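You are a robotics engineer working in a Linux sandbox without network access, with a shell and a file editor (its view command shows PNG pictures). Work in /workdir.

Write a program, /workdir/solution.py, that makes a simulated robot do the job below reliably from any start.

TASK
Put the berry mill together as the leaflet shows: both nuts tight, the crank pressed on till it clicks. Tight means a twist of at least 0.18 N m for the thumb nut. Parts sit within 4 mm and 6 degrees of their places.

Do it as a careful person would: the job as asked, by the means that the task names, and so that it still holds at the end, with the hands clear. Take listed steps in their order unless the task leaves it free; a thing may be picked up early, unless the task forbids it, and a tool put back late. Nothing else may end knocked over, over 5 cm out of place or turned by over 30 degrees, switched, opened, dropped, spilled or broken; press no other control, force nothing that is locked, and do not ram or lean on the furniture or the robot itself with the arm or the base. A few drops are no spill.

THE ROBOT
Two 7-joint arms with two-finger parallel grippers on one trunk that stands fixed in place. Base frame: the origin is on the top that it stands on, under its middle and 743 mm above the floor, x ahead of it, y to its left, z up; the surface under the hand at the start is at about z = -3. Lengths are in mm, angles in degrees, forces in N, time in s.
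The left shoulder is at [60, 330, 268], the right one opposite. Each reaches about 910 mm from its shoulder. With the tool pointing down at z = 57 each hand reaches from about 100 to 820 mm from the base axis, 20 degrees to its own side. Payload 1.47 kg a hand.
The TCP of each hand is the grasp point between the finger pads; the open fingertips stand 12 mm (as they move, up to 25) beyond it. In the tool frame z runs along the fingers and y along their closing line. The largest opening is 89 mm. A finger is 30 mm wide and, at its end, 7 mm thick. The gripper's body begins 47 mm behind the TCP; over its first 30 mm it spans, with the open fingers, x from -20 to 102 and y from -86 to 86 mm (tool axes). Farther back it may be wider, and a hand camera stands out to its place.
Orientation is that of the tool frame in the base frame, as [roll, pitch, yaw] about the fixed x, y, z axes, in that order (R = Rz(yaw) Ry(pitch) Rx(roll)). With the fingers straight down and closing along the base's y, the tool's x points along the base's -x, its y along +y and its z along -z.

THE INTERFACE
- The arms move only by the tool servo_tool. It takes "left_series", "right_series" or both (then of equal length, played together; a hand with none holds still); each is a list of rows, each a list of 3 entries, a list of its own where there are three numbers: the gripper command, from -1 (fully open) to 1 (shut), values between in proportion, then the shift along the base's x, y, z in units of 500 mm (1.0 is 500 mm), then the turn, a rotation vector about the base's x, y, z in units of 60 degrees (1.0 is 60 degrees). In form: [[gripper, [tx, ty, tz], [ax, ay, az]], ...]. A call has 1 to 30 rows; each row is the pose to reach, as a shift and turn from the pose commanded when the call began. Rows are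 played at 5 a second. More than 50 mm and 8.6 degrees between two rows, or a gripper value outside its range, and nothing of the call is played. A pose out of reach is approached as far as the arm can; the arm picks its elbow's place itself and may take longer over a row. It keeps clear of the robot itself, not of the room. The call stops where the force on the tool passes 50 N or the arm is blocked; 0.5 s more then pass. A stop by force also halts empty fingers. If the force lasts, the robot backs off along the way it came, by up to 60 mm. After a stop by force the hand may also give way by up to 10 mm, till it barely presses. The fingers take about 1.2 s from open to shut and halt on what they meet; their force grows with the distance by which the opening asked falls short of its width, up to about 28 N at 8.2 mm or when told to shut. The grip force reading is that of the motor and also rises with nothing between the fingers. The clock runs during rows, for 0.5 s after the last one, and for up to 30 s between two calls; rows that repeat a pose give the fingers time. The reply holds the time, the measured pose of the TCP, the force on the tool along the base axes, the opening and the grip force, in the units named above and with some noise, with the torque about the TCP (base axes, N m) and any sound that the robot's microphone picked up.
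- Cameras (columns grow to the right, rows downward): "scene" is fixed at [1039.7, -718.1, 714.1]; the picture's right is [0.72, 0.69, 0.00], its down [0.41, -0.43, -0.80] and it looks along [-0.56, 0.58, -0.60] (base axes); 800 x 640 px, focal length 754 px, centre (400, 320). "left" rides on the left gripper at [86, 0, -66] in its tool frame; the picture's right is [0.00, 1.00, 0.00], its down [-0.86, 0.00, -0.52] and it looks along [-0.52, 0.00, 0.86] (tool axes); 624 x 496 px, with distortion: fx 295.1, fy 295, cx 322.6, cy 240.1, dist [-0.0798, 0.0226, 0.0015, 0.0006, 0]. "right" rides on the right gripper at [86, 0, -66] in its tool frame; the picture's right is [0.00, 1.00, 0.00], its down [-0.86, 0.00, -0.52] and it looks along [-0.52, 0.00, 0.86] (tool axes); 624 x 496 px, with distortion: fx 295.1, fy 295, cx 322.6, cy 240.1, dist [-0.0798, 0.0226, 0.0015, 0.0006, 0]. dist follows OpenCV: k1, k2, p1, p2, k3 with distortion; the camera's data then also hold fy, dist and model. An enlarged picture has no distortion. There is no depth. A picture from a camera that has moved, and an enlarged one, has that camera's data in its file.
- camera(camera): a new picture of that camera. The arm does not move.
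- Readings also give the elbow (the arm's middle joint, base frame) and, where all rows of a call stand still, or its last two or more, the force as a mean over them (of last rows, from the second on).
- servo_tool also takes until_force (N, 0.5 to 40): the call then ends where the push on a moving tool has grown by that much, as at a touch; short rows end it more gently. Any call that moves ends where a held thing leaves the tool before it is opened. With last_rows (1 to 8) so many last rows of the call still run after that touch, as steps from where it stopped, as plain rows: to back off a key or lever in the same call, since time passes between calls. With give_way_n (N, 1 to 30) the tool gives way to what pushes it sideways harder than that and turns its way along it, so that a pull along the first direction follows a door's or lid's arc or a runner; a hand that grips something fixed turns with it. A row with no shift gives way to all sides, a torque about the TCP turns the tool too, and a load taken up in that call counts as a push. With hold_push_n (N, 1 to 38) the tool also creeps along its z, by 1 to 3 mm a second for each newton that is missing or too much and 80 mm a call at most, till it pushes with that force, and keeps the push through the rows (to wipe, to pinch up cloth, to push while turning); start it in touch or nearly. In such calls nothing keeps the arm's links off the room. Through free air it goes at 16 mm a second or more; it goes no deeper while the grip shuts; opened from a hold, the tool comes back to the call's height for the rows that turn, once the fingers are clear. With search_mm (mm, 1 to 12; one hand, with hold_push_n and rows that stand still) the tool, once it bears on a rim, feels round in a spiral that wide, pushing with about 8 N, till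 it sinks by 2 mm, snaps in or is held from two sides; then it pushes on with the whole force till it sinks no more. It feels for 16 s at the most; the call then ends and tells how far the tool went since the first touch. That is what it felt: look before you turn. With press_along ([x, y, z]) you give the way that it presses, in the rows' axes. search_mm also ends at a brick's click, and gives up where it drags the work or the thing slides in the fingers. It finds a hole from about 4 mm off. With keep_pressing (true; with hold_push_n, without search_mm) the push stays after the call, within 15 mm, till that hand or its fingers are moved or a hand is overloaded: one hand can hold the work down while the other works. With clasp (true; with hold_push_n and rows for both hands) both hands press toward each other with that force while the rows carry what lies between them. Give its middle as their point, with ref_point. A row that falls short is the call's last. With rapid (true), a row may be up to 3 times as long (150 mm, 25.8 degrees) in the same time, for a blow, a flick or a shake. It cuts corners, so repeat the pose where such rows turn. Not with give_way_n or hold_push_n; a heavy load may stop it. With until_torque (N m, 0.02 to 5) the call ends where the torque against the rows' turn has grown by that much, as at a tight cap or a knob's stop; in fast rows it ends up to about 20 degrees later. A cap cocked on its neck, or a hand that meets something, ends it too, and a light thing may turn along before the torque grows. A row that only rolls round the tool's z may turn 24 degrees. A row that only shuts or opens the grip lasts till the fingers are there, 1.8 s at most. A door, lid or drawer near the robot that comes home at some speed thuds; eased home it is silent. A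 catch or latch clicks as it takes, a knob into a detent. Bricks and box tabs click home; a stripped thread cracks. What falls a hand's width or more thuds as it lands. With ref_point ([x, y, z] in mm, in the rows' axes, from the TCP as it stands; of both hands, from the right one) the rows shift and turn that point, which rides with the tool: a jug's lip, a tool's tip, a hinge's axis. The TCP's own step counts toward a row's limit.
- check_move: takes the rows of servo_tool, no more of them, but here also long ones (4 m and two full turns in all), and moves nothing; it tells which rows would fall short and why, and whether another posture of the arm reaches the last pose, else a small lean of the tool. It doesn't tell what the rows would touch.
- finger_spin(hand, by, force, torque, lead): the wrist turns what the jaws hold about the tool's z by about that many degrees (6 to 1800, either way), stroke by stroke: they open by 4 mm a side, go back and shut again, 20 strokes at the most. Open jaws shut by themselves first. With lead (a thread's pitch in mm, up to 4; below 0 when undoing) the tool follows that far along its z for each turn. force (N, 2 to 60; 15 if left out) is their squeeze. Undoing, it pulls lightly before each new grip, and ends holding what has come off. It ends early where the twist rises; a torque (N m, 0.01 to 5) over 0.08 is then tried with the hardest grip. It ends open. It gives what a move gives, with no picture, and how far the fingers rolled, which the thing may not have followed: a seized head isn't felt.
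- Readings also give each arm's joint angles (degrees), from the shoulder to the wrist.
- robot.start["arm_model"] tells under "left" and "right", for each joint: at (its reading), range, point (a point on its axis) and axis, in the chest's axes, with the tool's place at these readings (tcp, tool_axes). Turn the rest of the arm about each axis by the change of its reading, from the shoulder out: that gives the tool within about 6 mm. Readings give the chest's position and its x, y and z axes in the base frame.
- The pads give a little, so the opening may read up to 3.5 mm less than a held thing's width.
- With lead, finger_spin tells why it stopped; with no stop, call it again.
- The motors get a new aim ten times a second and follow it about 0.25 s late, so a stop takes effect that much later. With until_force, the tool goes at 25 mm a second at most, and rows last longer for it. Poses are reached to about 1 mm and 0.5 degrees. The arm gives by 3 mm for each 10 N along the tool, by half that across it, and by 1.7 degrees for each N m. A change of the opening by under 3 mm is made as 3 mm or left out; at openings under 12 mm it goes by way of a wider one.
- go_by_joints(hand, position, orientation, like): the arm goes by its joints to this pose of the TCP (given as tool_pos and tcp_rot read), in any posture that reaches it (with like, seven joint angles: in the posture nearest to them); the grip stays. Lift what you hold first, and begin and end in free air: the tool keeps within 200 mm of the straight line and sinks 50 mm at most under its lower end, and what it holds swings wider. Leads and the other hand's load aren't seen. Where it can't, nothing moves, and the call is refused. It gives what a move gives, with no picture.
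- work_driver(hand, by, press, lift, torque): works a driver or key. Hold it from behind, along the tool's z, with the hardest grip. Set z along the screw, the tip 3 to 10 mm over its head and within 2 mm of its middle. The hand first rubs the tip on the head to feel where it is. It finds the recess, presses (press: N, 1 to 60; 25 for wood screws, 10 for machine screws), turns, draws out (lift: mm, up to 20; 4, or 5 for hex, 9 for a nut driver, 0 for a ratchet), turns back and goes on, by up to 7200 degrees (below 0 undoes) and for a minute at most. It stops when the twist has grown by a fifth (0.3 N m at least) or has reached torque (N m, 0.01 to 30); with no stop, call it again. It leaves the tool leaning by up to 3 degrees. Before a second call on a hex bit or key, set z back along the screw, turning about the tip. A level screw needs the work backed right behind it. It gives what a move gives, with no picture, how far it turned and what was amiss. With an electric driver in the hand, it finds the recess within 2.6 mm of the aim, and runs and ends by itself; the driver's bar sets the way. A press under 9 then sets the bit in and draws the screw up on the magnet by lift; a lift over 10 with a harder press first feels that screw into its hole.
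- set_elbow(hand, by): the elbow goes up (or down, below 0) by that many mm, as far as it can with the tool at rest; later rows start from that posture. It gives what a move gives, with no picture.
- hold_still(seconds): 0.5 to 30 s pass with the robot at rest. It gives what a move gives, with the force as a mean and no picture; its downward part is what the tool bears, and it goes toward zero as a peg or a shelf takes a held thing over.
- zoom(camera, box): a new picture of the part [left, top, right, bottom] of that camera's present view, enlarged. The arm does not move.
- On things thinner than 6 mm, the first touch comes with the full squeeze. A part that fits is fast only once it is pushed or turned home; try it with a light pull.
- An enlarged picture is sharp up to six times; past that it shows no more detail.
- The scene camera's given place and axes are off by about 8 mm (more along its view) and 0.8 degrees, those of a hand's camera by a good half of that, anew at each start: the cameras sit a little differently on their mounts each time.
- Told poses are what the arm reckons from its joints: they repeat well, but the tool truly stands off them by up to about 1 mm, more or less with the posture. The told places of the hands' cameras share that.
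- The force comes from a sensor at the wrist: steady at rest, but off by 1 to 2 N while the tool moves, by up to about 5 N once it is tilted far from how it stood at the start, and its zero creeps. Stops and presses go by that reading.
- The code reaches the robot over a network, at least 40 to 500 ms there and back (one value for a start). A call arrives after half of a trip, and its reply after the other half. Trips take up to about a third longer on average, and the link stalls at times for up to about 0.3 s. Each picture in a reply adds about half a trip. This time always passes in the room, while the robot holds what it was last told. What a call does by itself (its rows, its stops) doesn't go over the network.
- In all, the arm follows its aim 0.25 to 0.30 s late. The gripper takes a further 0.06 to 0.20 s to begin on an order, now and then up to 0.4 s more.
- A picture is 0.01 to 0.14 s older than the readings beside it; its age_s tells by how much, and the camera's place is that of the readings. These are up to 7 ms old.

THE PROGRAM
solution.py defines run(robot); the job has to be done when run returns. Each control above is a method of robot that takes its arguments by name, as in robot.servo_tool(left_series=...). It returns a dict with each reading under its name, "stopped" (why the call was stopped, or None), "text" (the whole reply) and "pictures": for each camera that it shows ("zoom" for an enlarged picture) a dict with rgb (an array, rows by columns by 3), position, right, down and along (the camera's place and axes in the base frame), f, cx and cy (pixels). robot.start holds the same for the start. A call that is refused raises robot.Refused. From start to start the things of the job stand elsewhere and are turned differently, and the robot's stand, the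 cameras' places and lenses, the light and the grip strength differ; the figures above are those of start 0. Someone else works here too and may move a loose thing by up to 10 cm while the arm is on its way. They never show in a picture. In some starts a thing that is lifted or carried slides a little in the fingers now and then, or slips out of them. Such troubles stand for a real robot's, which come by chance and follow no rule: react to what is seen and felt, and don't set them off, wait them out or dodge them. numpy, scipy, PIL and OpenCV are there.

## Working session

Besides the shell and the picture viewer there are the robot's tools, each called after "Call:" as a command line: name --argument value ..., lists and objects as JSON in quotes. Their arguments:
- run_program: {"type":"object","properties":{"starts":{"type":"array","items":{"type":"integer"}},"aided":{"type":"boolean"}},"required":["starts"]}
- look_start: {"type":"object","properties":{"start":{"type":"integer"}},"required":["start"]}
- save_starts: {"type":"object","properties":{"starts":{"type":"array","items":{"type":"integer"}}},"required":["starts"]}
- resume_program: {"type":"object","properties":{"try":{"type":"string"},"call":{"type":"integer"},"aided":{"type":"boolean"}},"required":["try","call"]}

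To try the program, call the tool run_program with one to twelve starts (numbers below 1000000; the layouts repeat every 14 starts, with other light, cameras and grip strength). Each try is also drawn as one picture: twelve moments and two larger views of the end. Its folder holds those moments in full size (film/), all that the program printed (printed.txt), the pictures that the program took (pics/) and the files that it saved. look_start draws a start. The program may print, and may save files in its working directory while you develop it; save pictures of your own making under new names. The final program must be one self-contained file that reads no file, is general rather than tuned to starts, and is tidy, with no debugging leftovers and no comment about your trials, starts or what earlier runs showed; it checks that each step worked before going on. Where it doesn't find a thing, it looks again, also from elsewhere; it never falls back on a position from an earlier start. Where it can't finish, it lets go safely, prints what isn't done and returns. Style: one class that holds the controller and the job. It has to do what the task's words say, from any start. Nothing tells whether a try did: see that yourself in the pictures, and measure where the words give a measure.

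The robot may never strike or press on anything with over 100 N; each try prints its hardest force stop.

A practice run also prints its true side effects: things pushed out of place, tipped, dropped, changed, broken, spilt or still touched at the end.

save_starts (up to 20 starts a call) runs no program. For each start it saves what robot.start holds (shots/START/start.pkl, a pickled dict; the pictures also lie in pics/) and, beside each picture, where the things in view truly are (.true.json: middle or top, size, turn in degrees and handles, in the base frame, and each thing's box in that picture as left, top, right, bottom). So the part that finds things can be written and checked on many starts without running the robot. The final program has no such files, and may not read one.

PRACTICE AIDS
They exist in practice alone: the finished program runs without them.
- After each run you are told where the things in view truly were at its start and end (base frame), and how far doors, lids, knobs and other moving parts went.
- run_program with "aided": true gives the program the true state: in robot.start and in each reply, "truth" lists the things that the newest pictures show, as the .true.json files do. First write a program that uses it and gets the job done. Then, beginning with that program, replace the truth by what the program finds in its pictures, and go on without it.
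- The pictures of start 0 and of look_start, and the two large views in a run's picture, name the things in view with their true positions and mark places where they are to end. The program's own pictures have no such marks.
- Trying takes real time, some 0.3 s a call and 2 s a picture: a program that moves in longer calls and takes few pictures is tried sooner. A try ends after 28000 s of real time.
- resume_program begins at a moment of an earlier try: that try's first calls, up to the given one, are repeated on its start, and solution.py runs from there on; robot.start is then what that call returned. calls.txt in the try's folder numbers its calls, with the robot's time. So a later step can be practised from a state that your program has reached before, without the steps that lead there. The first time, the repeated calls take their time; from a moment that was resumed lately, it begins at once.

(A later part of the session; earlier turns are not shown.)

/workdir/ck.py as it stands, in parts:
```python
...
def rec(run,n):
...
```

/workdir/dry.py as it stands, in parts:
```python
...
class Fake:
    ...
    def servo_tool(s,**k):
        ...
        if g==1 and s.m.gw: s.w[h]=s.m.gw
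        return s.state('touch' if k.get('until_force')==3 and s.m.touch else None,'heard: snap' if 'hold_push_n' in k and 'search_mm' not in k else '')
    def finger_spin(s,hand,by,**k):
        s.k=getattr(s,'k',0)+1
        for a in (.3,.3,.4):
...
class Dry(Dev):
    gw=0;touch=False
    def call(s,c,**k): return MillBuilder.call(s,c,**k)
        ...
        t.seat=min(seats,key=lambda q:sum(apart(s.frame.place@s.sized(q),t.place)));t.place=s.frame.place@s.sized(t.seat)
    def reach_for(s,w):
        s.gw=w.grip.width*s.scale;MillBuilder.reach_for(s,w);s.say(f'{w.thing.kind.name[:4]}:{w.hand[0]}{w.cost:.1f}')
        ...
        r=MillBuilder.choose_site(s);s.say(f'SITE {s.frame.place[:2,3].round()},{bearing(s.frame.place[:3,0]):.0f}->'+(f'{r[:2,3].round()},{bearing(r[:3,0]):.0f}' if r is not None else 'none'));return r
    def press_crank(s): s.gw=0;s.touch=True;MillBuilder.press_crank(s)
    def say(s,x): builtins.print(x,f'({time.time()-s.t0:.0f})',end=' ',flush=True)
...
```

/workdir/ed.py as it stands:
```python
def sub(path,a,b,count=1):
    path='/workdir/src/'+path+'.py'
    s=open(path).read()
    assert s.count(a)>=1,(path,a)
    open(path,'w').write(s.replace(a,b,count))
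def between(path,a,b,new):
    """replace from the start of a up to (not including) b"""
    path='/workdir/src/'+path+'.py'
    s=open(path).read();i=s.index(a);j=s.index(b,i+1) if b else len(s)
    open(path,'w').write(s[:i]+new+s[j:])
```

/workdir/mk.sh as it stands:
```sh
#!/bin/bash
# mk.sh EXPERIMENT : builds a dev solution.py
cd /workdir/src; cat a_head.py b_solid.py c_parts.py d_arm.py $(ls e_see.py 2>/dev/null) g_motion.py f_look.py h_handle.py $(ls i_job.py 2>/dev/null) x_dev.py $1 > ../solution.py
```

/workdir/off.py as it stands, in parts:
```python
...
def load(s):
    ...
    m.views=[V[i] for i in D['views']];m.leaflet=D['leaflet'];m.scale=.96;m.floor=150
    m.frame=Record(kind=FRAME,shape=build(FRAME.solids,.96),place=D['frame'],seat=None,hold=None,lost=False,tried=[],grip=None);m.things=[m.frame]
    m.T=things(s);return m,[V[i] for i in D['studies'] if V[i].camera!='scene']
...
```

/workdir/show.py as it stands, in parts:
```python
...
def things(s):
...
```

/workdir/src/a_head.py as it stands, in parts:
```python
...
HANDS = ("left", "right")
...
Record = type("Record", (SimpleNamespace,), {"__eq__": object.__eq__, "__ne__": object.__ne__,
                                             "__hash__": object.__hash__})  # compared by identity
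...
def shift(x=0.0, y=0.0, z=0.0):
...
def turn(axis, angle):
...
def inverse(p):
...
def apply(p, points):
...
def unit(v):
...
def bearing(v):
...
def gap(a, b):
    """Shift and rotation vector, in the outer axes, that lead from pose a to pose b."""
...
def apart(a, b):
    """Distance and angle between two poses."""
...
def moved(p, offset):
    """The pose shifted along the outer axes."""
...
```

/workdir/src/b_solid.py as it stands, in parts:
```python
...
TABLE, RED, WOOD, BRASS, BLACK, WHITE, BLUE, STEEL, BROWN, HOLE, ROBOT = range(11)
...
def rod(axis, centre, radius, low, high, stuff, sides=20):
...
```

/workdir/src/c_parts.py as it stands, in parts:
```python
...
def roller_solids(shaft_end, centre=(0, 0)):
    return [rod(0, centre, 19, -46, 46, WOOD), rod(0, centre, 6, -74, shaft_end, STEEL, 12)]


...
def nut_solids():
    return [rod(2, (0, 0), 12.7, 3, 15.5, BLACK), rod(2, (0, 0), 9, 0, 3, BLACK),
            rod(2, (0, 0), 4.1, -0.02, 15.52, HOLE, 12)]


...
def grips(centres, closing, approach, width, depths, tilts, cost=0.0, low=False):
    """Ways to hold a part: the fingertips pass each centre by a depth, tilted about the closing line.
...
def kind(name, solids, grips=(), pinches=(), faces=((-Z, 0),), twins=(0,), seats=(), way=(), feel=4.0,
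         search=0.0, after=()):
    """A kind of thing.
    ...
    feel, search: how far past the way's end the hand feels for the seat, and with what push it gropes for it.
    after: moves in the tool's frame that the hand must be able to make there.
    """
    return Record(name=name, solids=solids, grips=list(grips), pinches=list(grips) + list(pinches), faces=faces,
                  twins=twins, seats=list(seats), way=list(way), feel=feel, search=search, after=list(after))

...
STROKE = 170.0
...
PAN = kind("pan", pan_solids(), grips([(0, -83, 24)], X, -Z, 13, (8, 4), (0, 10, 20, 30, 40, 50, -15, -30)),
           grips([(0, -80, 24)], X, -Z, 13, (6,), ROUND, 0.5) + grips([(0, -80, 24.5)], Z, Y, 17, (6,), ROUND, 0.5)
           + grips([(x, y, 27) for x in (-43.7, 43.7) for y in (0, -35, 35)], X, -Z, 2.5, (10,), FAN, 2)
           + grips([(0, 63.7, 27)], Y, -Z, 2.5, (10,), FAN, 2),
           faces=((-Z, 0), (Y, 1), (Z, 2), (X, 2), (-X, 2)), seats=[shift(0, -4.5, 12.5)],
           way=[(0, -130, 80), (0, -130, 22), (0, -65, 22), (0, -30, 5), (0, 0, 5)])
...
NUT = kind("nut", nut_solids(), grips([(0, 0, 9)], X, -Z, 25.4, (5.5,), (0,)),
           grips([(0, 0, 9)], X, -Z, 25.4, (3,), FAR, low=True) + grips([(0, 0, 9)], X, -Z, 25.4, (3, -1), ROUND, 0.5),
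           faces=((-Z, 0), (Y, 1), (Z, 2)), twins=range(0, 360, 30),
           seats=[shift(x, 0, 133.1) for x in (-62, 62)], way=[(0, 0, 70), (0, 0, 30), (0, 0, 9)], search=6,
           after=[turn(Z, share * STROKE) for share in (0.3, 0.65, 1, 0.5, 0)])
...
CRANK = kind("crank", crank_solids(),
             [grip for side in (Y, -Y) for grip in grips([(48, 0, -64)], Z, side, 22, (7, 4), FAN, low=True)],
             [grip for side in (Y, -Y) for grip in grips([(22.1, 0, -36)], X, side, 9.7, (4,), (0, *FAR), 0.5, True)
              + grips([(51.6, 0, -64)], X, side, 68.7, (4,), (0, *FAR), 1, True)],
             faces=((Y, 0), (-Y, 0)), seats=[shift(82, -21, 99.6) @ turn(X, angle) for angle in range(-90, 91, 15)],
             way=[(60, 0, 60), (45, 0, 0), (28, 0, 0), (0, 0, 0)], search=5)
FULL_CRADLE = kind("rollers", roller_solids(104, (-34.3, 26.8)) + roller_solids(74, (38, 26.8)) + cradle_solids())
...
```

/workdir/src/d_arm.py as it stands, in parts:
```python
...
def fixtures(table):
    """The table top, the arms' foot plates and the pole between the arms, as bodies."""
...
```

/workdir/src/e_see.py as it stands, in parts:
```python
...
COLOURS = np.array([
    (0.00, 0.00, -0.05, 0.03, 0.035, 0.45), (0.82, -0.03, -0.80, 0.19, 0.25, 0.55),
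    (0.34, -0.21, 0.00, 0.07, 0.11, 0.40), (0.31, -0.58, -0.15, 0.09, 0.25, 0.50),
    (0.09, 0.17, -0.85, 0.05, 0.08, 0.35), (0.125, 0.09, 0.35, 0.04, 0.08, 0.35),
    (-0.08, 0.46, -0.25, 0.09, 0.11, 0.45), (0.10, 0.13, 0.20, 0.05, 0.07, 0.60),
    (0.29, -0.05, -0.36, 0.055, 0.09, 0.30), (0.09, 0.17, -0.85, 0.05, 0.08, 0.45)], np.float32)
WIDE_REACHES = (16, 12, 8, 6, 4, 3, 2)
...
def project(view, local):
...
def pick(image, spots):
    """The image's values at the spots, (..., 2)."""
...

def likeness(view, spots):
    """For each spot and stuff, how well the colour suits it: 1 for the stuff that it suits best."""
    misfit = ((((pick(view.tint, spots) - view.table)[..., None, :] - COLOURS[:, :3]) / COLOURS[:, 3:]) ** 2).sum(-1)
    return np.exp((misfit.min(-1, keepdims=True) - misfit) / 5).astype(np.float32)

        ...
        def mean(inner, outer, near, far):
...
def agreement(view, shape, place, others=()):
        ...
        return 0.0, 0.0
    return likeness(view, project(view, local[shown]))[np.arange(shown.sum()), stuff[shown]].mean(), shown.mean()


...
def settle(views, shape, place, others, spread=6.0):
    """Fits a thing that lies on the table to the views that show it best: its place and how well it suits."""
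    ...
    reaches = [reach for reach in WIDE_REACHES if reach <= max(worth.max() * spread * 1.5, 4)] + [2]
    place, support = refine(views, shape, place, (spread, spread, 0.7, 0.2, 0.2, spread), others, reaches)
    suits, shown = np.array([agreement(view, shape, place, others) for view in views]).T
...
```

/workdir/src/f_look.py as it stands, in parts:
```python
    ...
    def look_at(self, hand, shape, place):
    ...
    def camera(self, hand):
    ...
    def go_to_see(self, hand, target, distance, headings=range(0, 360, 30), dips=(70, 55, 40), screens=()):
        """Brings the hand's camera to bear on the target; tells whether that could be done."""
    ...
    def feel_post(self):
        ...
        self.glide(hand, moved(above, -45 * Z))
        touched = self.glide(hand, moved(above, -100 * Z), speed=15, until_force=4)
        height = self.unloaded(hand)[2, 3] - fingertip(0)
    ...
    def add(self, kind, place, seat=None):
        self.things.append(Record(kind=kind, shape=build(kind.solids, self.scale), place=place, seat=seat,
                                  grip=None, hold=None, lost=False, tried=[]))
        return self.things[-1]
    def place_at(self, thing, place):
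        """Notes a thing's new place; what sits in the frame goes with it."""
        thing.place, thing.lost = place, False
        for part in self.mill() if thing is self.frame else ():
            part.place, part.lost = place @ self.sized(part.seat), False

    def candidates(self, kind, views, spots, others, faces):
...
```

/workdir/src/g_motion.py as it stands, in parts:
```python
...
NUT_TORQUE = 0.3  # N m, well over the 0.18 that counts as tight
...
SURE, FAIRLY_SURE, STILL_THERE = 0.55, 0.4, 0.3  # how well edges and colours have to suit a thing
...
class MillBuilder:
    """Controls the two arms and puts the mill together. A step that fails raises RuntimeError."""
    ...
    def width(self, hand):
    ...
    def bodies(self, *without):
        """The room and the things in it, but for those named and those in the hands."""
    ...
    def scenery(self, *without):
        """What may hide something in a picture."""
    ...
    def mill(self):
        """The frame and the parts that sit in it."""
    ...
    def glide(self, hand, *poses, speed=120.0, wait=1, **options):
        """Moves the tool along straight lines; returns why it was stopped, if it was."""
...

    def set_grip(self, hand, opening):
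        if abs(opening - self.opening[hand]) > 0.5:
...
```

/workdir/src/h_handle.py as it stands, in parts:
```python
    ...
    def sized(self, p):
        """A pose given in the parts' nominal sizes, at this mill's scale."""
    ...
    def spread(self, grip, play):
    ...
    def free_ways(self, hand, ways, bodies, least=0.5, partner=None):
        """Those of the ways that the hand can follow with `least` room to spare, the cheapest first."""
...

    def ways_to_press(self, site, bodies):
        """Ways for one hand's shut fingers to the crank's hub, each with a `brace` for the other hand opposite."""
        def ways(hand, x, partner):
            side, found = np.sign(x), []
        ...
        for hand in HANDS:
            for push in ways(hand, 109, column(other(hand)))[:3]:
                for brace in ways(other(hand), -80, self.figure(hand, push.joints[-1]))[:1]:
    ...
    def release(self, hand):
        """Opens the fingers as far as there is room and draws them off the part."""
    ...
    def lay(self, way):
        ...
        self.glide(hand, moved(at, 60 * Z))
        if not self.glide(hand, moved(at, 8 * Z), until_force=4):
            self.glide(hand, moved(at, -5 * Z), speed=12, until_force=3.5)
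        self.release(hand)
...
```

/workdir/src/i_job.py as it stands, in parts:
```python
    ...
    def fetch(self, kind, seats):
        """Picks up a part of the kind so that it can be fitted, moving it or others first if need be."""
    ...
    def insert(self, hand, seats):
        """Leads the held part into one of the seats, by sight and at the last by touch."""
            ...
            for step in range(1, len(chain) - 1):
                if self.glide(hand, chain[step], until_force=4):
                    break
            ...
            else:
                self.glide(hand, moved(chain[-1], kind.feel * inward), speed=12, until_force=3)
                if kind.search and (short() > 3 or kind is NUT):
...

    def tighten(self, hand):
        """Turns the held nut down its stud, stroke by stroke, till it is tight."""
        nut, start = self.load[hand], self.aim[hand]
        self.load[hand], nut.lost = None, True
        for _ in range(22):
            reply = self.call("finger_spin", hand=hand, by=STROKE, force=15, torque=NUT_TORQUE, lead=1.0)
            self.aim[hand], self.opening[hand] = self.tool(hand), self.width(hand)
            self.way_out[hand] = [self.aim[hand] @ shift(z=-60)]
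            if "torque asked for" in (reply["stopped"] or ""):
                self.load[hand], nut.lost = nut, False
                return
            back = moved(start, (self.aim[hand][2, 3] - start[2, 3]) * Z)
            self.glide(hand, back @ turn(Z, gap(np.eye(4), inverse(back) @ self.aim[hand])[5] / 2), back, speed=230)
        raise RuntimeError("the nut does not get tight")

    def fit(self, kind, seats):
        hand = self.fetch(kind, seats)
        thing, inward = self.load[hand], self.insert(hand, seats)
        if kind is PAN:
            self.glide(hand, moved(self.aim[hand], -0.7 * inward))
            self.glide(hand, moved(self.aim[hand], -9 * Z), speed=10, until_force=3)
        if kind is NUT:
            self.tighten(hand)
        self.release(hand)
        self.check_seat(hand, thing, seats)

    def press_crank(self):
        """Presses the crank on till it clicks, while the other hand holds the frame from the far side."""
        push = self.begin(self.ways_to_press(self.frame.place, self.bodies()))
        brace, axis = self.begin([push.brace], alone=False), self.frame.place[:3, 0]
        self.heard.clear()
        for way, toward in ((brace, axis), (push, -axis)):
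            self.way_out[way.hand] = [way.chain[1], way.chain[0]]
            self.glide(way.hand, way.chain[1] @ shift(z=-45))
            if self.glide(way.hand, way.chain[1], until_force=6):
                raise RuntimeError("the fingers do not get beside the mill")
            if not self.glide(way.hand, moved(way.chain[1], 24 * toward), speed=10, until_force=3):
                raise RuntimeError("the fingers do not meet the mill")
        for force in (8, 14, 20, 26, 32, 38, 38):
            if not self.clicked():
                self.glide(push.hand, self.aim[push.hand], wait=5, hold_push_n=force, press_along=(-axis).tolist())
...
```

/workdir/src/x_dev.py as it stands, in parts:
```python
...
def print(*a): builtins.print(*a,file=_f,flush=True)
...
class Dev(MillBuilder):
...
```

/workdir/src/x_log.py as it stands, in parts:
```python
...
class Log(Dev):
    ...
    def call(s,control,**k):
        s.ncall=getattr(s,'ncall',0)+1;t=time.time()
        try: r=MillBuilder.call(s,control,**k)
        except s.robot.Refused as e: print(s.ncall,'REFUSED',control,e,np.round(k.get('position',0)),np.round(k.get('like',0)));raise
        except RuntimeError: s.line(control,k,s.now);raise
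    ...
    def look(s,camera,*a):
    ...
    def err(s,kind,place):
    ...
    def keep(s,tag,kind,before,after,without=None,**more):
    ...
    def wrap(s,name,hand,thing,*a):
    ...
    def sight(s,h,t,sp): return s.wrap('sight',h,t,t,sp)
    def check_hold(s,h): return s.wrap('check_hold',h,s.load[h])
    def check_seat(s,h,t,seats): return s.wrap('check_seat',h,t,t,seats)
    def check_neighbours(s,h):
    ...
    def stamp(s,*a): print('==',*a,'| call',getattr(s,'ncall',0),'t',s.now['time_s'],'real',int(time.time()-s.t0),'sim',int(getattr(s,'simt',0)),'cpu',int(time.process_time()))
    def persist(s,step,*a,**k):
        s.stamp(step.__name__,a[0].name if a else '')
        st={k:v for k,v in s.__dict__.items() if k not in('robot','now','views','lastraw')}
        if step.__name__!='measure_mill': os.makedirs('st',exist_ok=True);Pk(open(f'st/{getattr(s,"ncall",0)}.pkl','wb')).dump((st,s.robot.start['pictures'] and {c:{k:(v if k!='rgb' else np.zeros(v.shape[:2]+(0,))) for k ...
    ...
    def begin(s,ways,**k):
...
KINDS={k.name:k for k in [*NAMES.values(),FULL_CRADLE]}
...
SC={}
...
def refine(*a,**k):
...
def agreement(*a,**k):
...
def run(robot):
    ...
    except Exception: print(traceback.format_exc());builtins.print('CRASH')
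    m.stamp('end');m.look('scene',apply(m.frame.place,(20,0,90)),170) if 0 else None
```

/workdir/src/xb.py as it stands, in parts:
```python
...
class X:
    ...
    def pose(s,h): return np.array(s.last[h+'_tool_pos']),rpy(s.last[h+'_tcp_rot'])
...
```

```bash
cd /workdir && cat > /tmp/e.py <<'EOF'
from ed import *
sub('c_parts','rod(0, centre, 19, -46, 46, WOOD), rod(0, centre, 6, -74','rod(0, centre, 18.5, -45.7, 45.7, WOOD), rod(0, centre, 5.5, -74')
sub('c_parts','rod(2, (0, 0), 12.7, 3, 15.5, BLACK)','rod(2, (0, 0), 12.4, 3, 15, BLACK)')
sub('c_parts','-0.02, 15.52, HOLE','-0.02, 15.02, HOLE')
sub('c_parts','''search=0.0, after=()):''','''search=0.0, after=(), play=(3.3, 3.3, 0.7, 0.3, 0.3, 4.5)):''')
sub('c_parts','''able to make there.
''','''able to make there.
    play: how far it may be off its seat, along and about the seat's axes.
''')
sub('c_parts','''search=search, after=list(after))''','''search=search, after=list(after),
                  play=np.array(play))''')
sub('c_parts','''(28, 0, 0), (0, 0, 0)], search=5)''','''(28, 0, 0), (0, 0, 0)], search=5, play=(13, 0.7, 0.7, 20, 9, 5))''')
sub('e_see','''def likeness(view, spots):
    """For each spot and stuff, how well the colour suits it: 1 for the stuff that it suits best."""
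    misfit = ((((pick(view.tint, spots) - view.table)[..., None, :] - COLOURS[:, :3]) / COLOURS[:, 3:]) ** 2).sum(-1)
''','''def likeness(view, spots, shade=0.0):
    """For each spot and stuff, how well the colour suits it: 1 for the stuff that it suits best."""
    tint = pick(view.tint, spots) - (view.table - shade * Z).astype(np.float32)
    misfit = (((tint[..., None, :] - COLOURS[:, :3]) / COLOURS[:, 3:]) ** 2).sum(-1)
''')
sub('e_see','''    return likeness(view, project(view, local[shown]))[np.arange(shown.sum()), stuff[shown]].mean(), shown.mean()
''','''    spots = project(view, local[shown])
    suits = np.maximum(likeness(view, spots), 0.8 * likeness(view, spots, shade=0.8))
    return suits[np.arange(len(spots)), stuff[shown]].mean(), shown.mean()
''')
sub('e_see','(spread, spread, 0.7, 0.2, 0.2, spread)','(spread, spread, 0.3, 0.2, 0.2, spread)')
sub('g_motion','''    def set_grip(''','''    def touch(self, hand, goal, speed=25.0, force=3.0):
        """Moves the tool toward the goal; tells whether it met something, twice in the same place."""
        last = None
        while self.glide(hand, goal, speed=speed if last is None else min(speed, 12), until_force=force):
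            if last is not None and apart(last, self.aim[hand])[0] < 1.5:
                return True
            last = self.aim[hand]
        return False

    def set_grip(''')
sub('f_look','self.glide(hand, moved(above, -100 * Z), speed=15, until_force=4)','self.touch(hand, moved(above, -100 * Z), speed=15, force=4)')
between('f_look','    def check_seat(',None,'''    def seat_views(self, thing, place, hand):
        """Views of a place in the frame: from where the hand is, if one is named, and then from other sides."""
        target, others, used = apply(place, thing.kind.grips[0].tips * self.scale), self.scenery(thing), []
        for _ in range(3):
            if used or hand is None:
                headings = [each for each in range(0, 360, 30) if all(abs(wrap(each - old)) > 50 for old in used)]
                hand = next((each for each in sorted(HANDS, key=self.parked) for away in (230, 320)
                             if self.go_to_see(each, target, away, headings, (55, 70, 40), others)), None)
            if hand is None:
                return
            used.append(bearing(target - self.camera(hand)[:3, 3]))
            yield self.look_at(hand, thing.shape, place)

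    def check_seat(self, thing, hand=None):
        """Tells whether a part sits in a seat that it was meant for, and notes where it is or that it is lost."""
        frame, shape, views = self.frame, thing.shape, []
        thing.seat, thing.lost = None, True
        for view in self.seat_views(thing, frame.place @ self.sized(thing.seats[len(thing.seats) // 2]), hand):
            views.append(view)
            place, rating = settle(views, frame.shape, frame.place, self.scenery(frame), 2.0)
            if rating > SURE:
                self.place_at(frame, place)
            others = self.scenery(thing)
            seat = max(thing.seats, key=lambda seat: sum(
                np.prod(agreement(each, shape, frame.place @ self.sized(seat), others)) for each in views))
            goal, outward = frame.place @ self.sized(seat), unit(np.subtract(*thing.kind.way[-2:]))
            snug, support = max((refine(views, shape, goal @ pose(share * outward * thing.kind.play[:3]),
                                        thing.kind.play, others, WIDE_REACHES[2:], goal) for share in (0, 0.4, 0.8)),
                                key=lambda fit: fit[1])
            free, best = max((refine(views, shape, moved(goal, lift * Z), (4, 4, 4, 5, 5, 5), others, WIDE_REACHES)
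                              for lift in (0, 10, 20)), key=lambda fit: fit[1])
            place = snug if support > best - 0.1 else free
            suits, shown = np.array([agreement(each, shape, place, others) for each in views]).T
            thing.lost = max(support, best) * (suits @ shown) / (shown.sum() + 0.01) < STILL_THERE
            if not thing.lost:
                thing.place = place
                if (abs(gap(np.eye(4), inverse(goal) @ place)) < np.maximum(thing.kind.play, 3)).all():
                    thing.seat = inverse(frame.place) @ place
                    thing.seat[:3, 3] /= self.scale
                    return True
        return False
''')
sub('f_look','grip=None, hold=None, lost=False, tried=[]))','seats=None, grip=None, hold=None, lost=False, tried=[]))')
sub('x_dev','seat=None,hold=None,','seat=None,seats=None,hold=None,')
sub('f_look','''        for part in self.mill() if thing is self.frame else ():
            part.lost = True
''','''        if thing.seats and np.linalg.norm((thing.place - self.frame.place)[:2, 3]) < 150:
            self.check_seat(thing)
            if not thing.lost:
                return
        for part in self.mill() if thing is self.frame else ():
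            part.lost = True
''')
sub('h_handle','''        if not self.glide(hand, moved(at, 8 * Z), until_force=4):
            self.glide(hand, moved(at, -5 * Z), speed=12, until_force=3.5)''','''        if not self.touch(hand, moved(at, 8 * Z), force=4):
            self.touch(hand, moved(at, -5 * Z), speed=12)''')
sub('h_handle','''        def ways(hand, x, partner):''','''        def ways(hand, x, partner):''')
sub('h_handle','''def ways_to_press(self, site, bodies):''','''def ways_to_press(self, site, bodies, hub=84.0):''')
sub('h_handle','ways(hand, 109, column','ways(hand, hub + 27, column')
sub('i_job','''                if self.glide(hand, chain[step], until_force=4):''','''                if self.touch(hand, chain[step], force=4):''')
sub('i_job','''self.glide(hand, moved(chain[-1], kind.feel * inward), speed=12, until_force=3)''','''self.touch(hand, moved(chain[-1], kind.feel * inward), speed=12)''')
between('i_job','    def tighten(','    def press_crank(','''    def tighten(self, hand):
        """Turns the held nut down its stud, stroke by stroke, till it is tight."""
        nut, start = self.load[hand], self.aim[hand]
        self.load[hand], nut.lost = None, True
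        for _ in range(22):
            reply = self.call("finger_spin", hand=hand, by=STROKE, force=15, torque=NUT_TORQUE, lead=1.0)
            self.aim[hand], self.opening[hand] = self.tool(hand), self.width(hand)
            self.way_out[hand] = [self.aim[hand] @ shift(z=-60)]
            if self.width(hand) < nut.grip.width:
                raise RuntimeError("the nut has left its stud")
            if "torque asked for" in (reply["stopped"] or ""):
                self.load[hand], nut.lost = nut, False
                return
            start = pose((start[:3, 3] + self.aim[hand][:3, 3]) / 2, start[:3, :3])
            start[2, 3] = self.aim[hand][2, 3] - 0.2
            self.glide(hand, start @ turn(Z, STROKE / 2), start, speed=230)
        raise RuntimeError("the nut does not get tight")

    def lower_crank(self, hand):
        """Leads the handle down its arc, at first rolling in the fingers and then resting on one of them.
        Left to swing, the crank would work itself off the shaft."""
        crank, start = self.load[hand], self.aim[hand]
        angle = gap(np.eye(4), inverse(self.frame.place) @ crank.place)[3]
        handle, opening = np.array([0, 0, -64 * self.scale]), self.spread(crank.grip, 4)
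        chain = []
        for turned in np.arange(12, abs(angle), 12):
            place = crank.place @ turn(X, -np.sign(angle) * turned)
            tool = moved(start, apply(place, handle) - apply(crank.place, handle)) @ shift(z=min(turned / 6, 6))
            if len(chain) > 1 and not self.free_ways(hand, [Record(chain=tool[None], opening=opening + 6, cost=0.0)],
                                                     self.bodies() + [(crank.shape, place)]):
                break
            chain.append(tool)
        if len(chain) > 2:
            self.glide(hand, *chain[:2], speed=25, until_force=14)
            self.load[hand] = None
            self.set_grip(hand, opening)
            self.glide(hand, *chain[2:], speed=25, until_force=6)
            self.load[hand] = crank

    def fit(self, kind, seats):
        """Sets a part of the kind into one of the seats, unless one sits there."""
        if any(part.seats is seats for part in self.mill()):
            return
        hand = self.fetch(kind, seats)
        thing, self.load[hand].seats = self.load[hand], seats
        inward = self.insert(hand, seats)
        if kind is PAN:
            self.glide(hand, moved(self.aim[hand], -0.5 * inward))
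            self.touch(hand, moved(self.aim[hand], -9 * Z), speed=10)
        if kind is NUT:
            self.tighten(hand)
        if kind is CRANK:
            self.lower_crank(hand)
        self.release(hand)
        if not self.check_seat(thing, hand):
            raise RuntimeError(f"the {kind.name} is not in its seat")

''')
sub('i_job','''        push = self.begin(self.ways_to_press(self.frame.place, self.bodies()))''','''        crank = next(part for part in self.things if part.kind is CRANK)
        push = self.begin(self.ways_to_press(self.frame.place, self.bodies(), crank.seat[0, 3]))''')
sub('i_job','''            if self.glide(way.hand, way.chain[1], until_force=6):''','''            if self.touch(way.hand, way.chain[1], force=5):''')
sub('i_job','''self.glide(way.hand, moved(way.chain[1], 24 * toward), speed=10, until_force=3)''','''self.touch(way.hand, moved(way.chain[1], (24 + crank.kind.play[0]) * toward), speed=10)''')
sub('x_log','''    def check_seat(s,h,t,seats): return s.wrap('check_seat',h,t,t,seats)''','''    def seat_views(s,t,*a):
        for v in MillBuilder.seat_views(s,t,*a):
            SC.clear();print('seatview',s.keep('seat',t.kind,a[0],a[0],t));yield v
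            print('   no: sup',np.round(SC.get('sup',[]),2).tolist(),'lost',t.lost,gap(np.eye(4),inverse(s.frame.place@s.sized(t.seats[len(t.seats)//2]))@t.place).round(1))
    def check_seat(s,t,h=None):
        r=MillBuilder.check_seat(s,t,h);print('check_seat',t.kind.name,'ok' if r else 'FAIL','sup',np.round(SC.get('sup',[]),2).tolist(),'off',gap(np.eye(4),inverse(s.frame.place@s.sized(t.seats[len(t.seats)//2]))@t.place).round(1),s.err(t.kind,t.place));return r''')
s=open('dry.py').read()
i=s.index('    def check_seat');j=s.index('    def reach_for')
s=s[:i]+'''    def check_seat(s,t,h=None):
        t.seat=t.seats[len(t.seats)//2];t.place=s.frame.place@s.sized(t.seat);t.lost=False;return True
'''+s[j:]
open('dry.py','w').write(s)
EOF
PYTHONPATH=/workdir python /tmp/e.py; export OMP_NUM_THREADS=1 OPENBLAS_NUM_THREADS=1; ./mk.sh x_log.py; python dry.py 4 & python t22.py 4 7 10; wait; cat > t24.py <<'EOF'
exec(open('ck.py').read())
for run,n in [('024_start6',167)]+[('024_start4',n) for n in (147,159,169,179,189,199,209,219,229)]:
    D=rec(run,n);st=pickle.load(open(f'shots/{run[-1]}/start.pkl','rb'));m=Dev(Record(start=st));m.scale=D.scale;m.table=D.table;m.room=fixtures(D.table)
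    for k,p in D.others: m.add(KINDS[k],p)
    m.frame=m.things[0];m.frame.seat=np.eye(4);t=m.add(D.k,D.before);t.seats=D.k.seats if D.k is CRANK else [min(D.k.seats,key=lambda s:apart(m.frame.place@s,D.before)[0])]
    m.seat_views=lambda *a:[D.v];SC.clear();t0=time.time()
    print(D.kind,m.check_seat(t),np.round(SC['sup'],2),gap(np.eye(4),inverse(m.frame.place@m.sized(t.seats[len(t.seats)//2]))@t.place).round(1),err(D,t.place),'%.1fs'%(time.time()-t0))
D=rec('024_start6',171);print(settle([D.v],D.shape,D.before,D.oth,2.5)[1])
EOF
python t24.py
```

```text
== 4 (0) pan:r0.6 (3) 4 fr[(6, 0)] hop[0, 731, 377] pan[0, 356, 549] rol[9, 779, 1022] cra[0, 520, 545] cap[1, 0, 839] cap[0, 1005, 1044] nut[2, 2, 364] nut[2, 391, 364] 11s
7 fr[(5, 0)] hop[0, 1079, 623] pan[0, 810, 781] rol[15, 566, 224] cra[0, 404, 372] cap[0, 0, 758] cap[0, 758, 746] nut[1, 0, 336] nut[0, 336, 595] 13s
10 fr[(4, 0)] hop[0, 398, 967] pan[2, 1100, 501] rol[13, 722] cra[1, 372, 441] cap[0, 0, 939] cap[0, 945, 818] nut[1, 0, 194] nut[0, 536, 887] 11s
pan True [0.86 0.77 0.87 0.86 0.69 0.69 0.52] [ 0.2 -1.8  0.9 -0.3 -0.1 -0. ] [-0.3  1.  -2.5] 0.2s
pan True [0.87 0.85 0.83 0.84 0.77 0.78 0.5 ] [-1.9 -2.1  1.4 -0.4 -0.1  0.7] [-0.6 -0.8 -2. ] 0.2s
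short roller True [0.84 0.97 1.   0.99 1.   0.79 0.74] [ 2.6 -0.3  0.8 -0.  -0.1 -0.5] [ 0.8  0.6 -0. ] 0.2s
long roller True [0.86 0.83 0.78 0.88 0.83 0.73 0.73] [ 2.1 -0.8  0.3 -0.  -0.  -0.5] [ 0.7 -0.7 -1. ] 0.2s
cap True [0.82 1.   1.   1.   1.   0.84 0.65] [ 0.7  0.2 -0.2  0.1 -0.   0.2] [ 0.1 -0.3 -1.7] 0.2s
cap True [0.84 1.   1.   1.   0.99 0.8  0.69] [ 0.7  0.1 -0.1  0.1 -0.   0.1] [ 0.  -0.5 -1.9] 0.2s
nut True [0.68 0.86 0.89 0.89 0.95 0.31 0.36] [-0.2  0.5  0.6 -0.1 -0.   0.1] [-1.  -0.7 -1.4] 0.2s
nut True [0.78 0.9  0.9  0.9  0.94 0.95 0.37] [-0.3  0.8  0.3 -0.2 -0.1 -1.6] [-1.3 -0.1 -1.7] 0.2s
hopper True [0.48 0.97 0.96 0.97 0.98 0.98 0.66] [ 0.1  0.8 -0.3  0.1  0.  -0. ] [-0.4 -0.  -0.7] 0.4s
crank True [0.86 0.7  0.74 0.73 0.76 0.58 0.43] [ 5.7 -0.5 -0.  -0.7  1.6  2.4] [-1.7 -1.1  0.9] 0.2s
0.4753248566285394Traceback (most recent call last):
  File "/workdir/dry.py", line 58, in <module>
    m.build_mill();print('   calls',r.n,'robot time',int(r.t),'cpu',int(time.time()-m.t0))
    ~~~~~~~~~~~~^^
  File "<string>", line 2122, in build_mill
  File "<string>", line 2107, in persist
  File "<string>", line 2055, in fit
  File "<string>", line 1996, in insert
TypeError: 'bool' object is not callable
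```

```bash
cd /workdir && sed -i 's/s\.m\.touch/s.m.tch/; s/gw=0;touch=False/gw=0;tch=False/; s/s\.touch=True/s.tch=True/' dry.py && cat > /tmp/e.py <<'EOF'
from ed import *
sub('i_job','''            self.glide(hand, moved(self.aim[hand], -0.5 * inward))
            self.touch(hand, moved(self.aim[hand], -9 * Z), speed=10)
''','''            self.touch(hand, moved(self.aim[hand], -10 * Z - 3 * inward), speed=8)
            self.touch(hand, moved(self.aim[hand], 0.5 * Z + 5 * inward), speed=5)
''')
sub('x_log','''        s.ncall=getattr(s,'ncall',0)+1;t=time.time()
''','''        s.ncall=getattr(s,'ncall',0)+1;t=time.time()
        if s.now['time_s']-getattr(s,'tstep',0)>520: raise TimeoutError('step too long')
''')
sub('x_log','''        s.stamp(step.__name__,a[0].name if a else '')
''','''        s.stamp(step.__name__,a[0].name if a else '');s.tstep=s.now['time_s']
''')
sub('x_log','''    m.stamp('end');m.look('scene',apply(m.frame.place,(20,0,90)),170) if 0 else None''','''    m.stamp('end')''')
EOF
PYTHONPATH=/workdir python /tmp/e.py; export OMP_NUM_THREADS=1 OPENBLAS_NUM_THREADS=1; ./mk.sh x_log.py; python dry.py 4 > /tmp/a.txt 2>&1 & python dry.py 6; wait; cat /tmp/a.txt
cat > lg.sh <<'EOF'
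#!/bin/bash
# lg.sh RUN : short digest of each start's log
for d in $(ls -d runs/$1_start* | sort -t t -k3 -n); do echo "## $d"; grep -E "^(== end|Trouble|Giving|Not done|The mill|SITE|LAY|[A-Za-z]*Error|.*REFUSED)|FAIL" $d/dev.txt | grep -v "^sight.*FAIL" | uniq -c | sed 's/^ *1 //; s/^ *//' | cut -c1-${2:-130}; done
EOF
chmod +x lg.sh
```

```text
== 6 (0) pan:l2.9 (2) shor:l0.7 (3) long:l2.3 (4) cap:l0.5 (6) cap:l2.9 (7) nut:l0.3 (8) Trouble: the nut has left its stud.
nut:l0.1 (9) Trouble: the nut has left its stud.
nut:l0.8 (10) Trouble: the nut has left its stud.
nut:l0.8 (11) Trouble: the nut has left its stud.
nut:l1.5 (12) Trouble: the nut has left its stud.
nut:l1.5 (13) Trouble: the nut has left its stud.
nut:l1.5 (14) Trouble: no hand finds a free way to the work.
LAY[355  90] (14) nut:l0.3 (16) Trouble: no hand finds a free way to the work.
Giving up: a step keeps failing.
LAY[355  90] (16) Not done: nut, nut, hopper, crank, pressing the crank on.
   calls 193 robot time 345 cpu 16
== 4 (0) pan:r0.6 (3) shor:r0.3 (4) long:l1.8 (4) cap:l0.3 (6) cap:l0.4 (7) nut:l0.3 (9) Trouble: the nut has left its stud.
nut:l0.1 (10) Trouble: the nut has left its stud.
nut:l0.8 (11) Trouble: the nut has left its stud.
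nut:l0.8 (12) Trouble: the nut has left its stud.
nut:r1.3 (13) Trouble: no hand finds a free way to the work.
LAY[355   0] (14) nut:r0.3 (15) Trouble: no hand finds a free way to the work.
LAY[355   0] (15) nut:r1.0 (16) Trouble: no hand finds a free way to the work.
LAY[355   0] (16) nut:r1.0 (17) Trouble: no hand finds a free way to the work.
Giving up: a step keeps failing.
LAY[355   0] (17) Not done: nut, nut, hopper, crank, pressing the crank on.
   calls 194 robot time 344 cpu 17
```

```bash
cd /workdir && sed -i "s/        s.k=getattr(s,'k',0)+1/        s.k=getattr(s,'k',0)+1;s.w[hand]=37./" dry.py; export OMP_NUM_THREADS=1 OPENBLAS_NUM_THREADS=1; python dry.py 4 > /tmp/a.txt 2>&1 & python dry.py 6; wait; cat /tmp/a.txt
```

```text
== 6 (0) pan:l2.9 (2) shor:l0.7 (3) long:l2.3 (4) cap:l0.5 (5) cap:l2.9 (6) nut:l0.3 (8) nut:l2.3 (8) hopp:l-0.0 (9) cran:l2.3 (11) The mill is put together.
   calls 163 robot time 316 cpu 11
== 4 (0) pan:r0.6 (3) shor:r0.3 (3) long:l1.8 (4) cap:l0.3 (6) cap:l0.4 (7) nut:l0.3 (8) nut:r1.1 (9) hopp:r0.0 (10) cran:r1.7 (10) The mill is put together.
   calls 173 robot time 331 cpu 11
```

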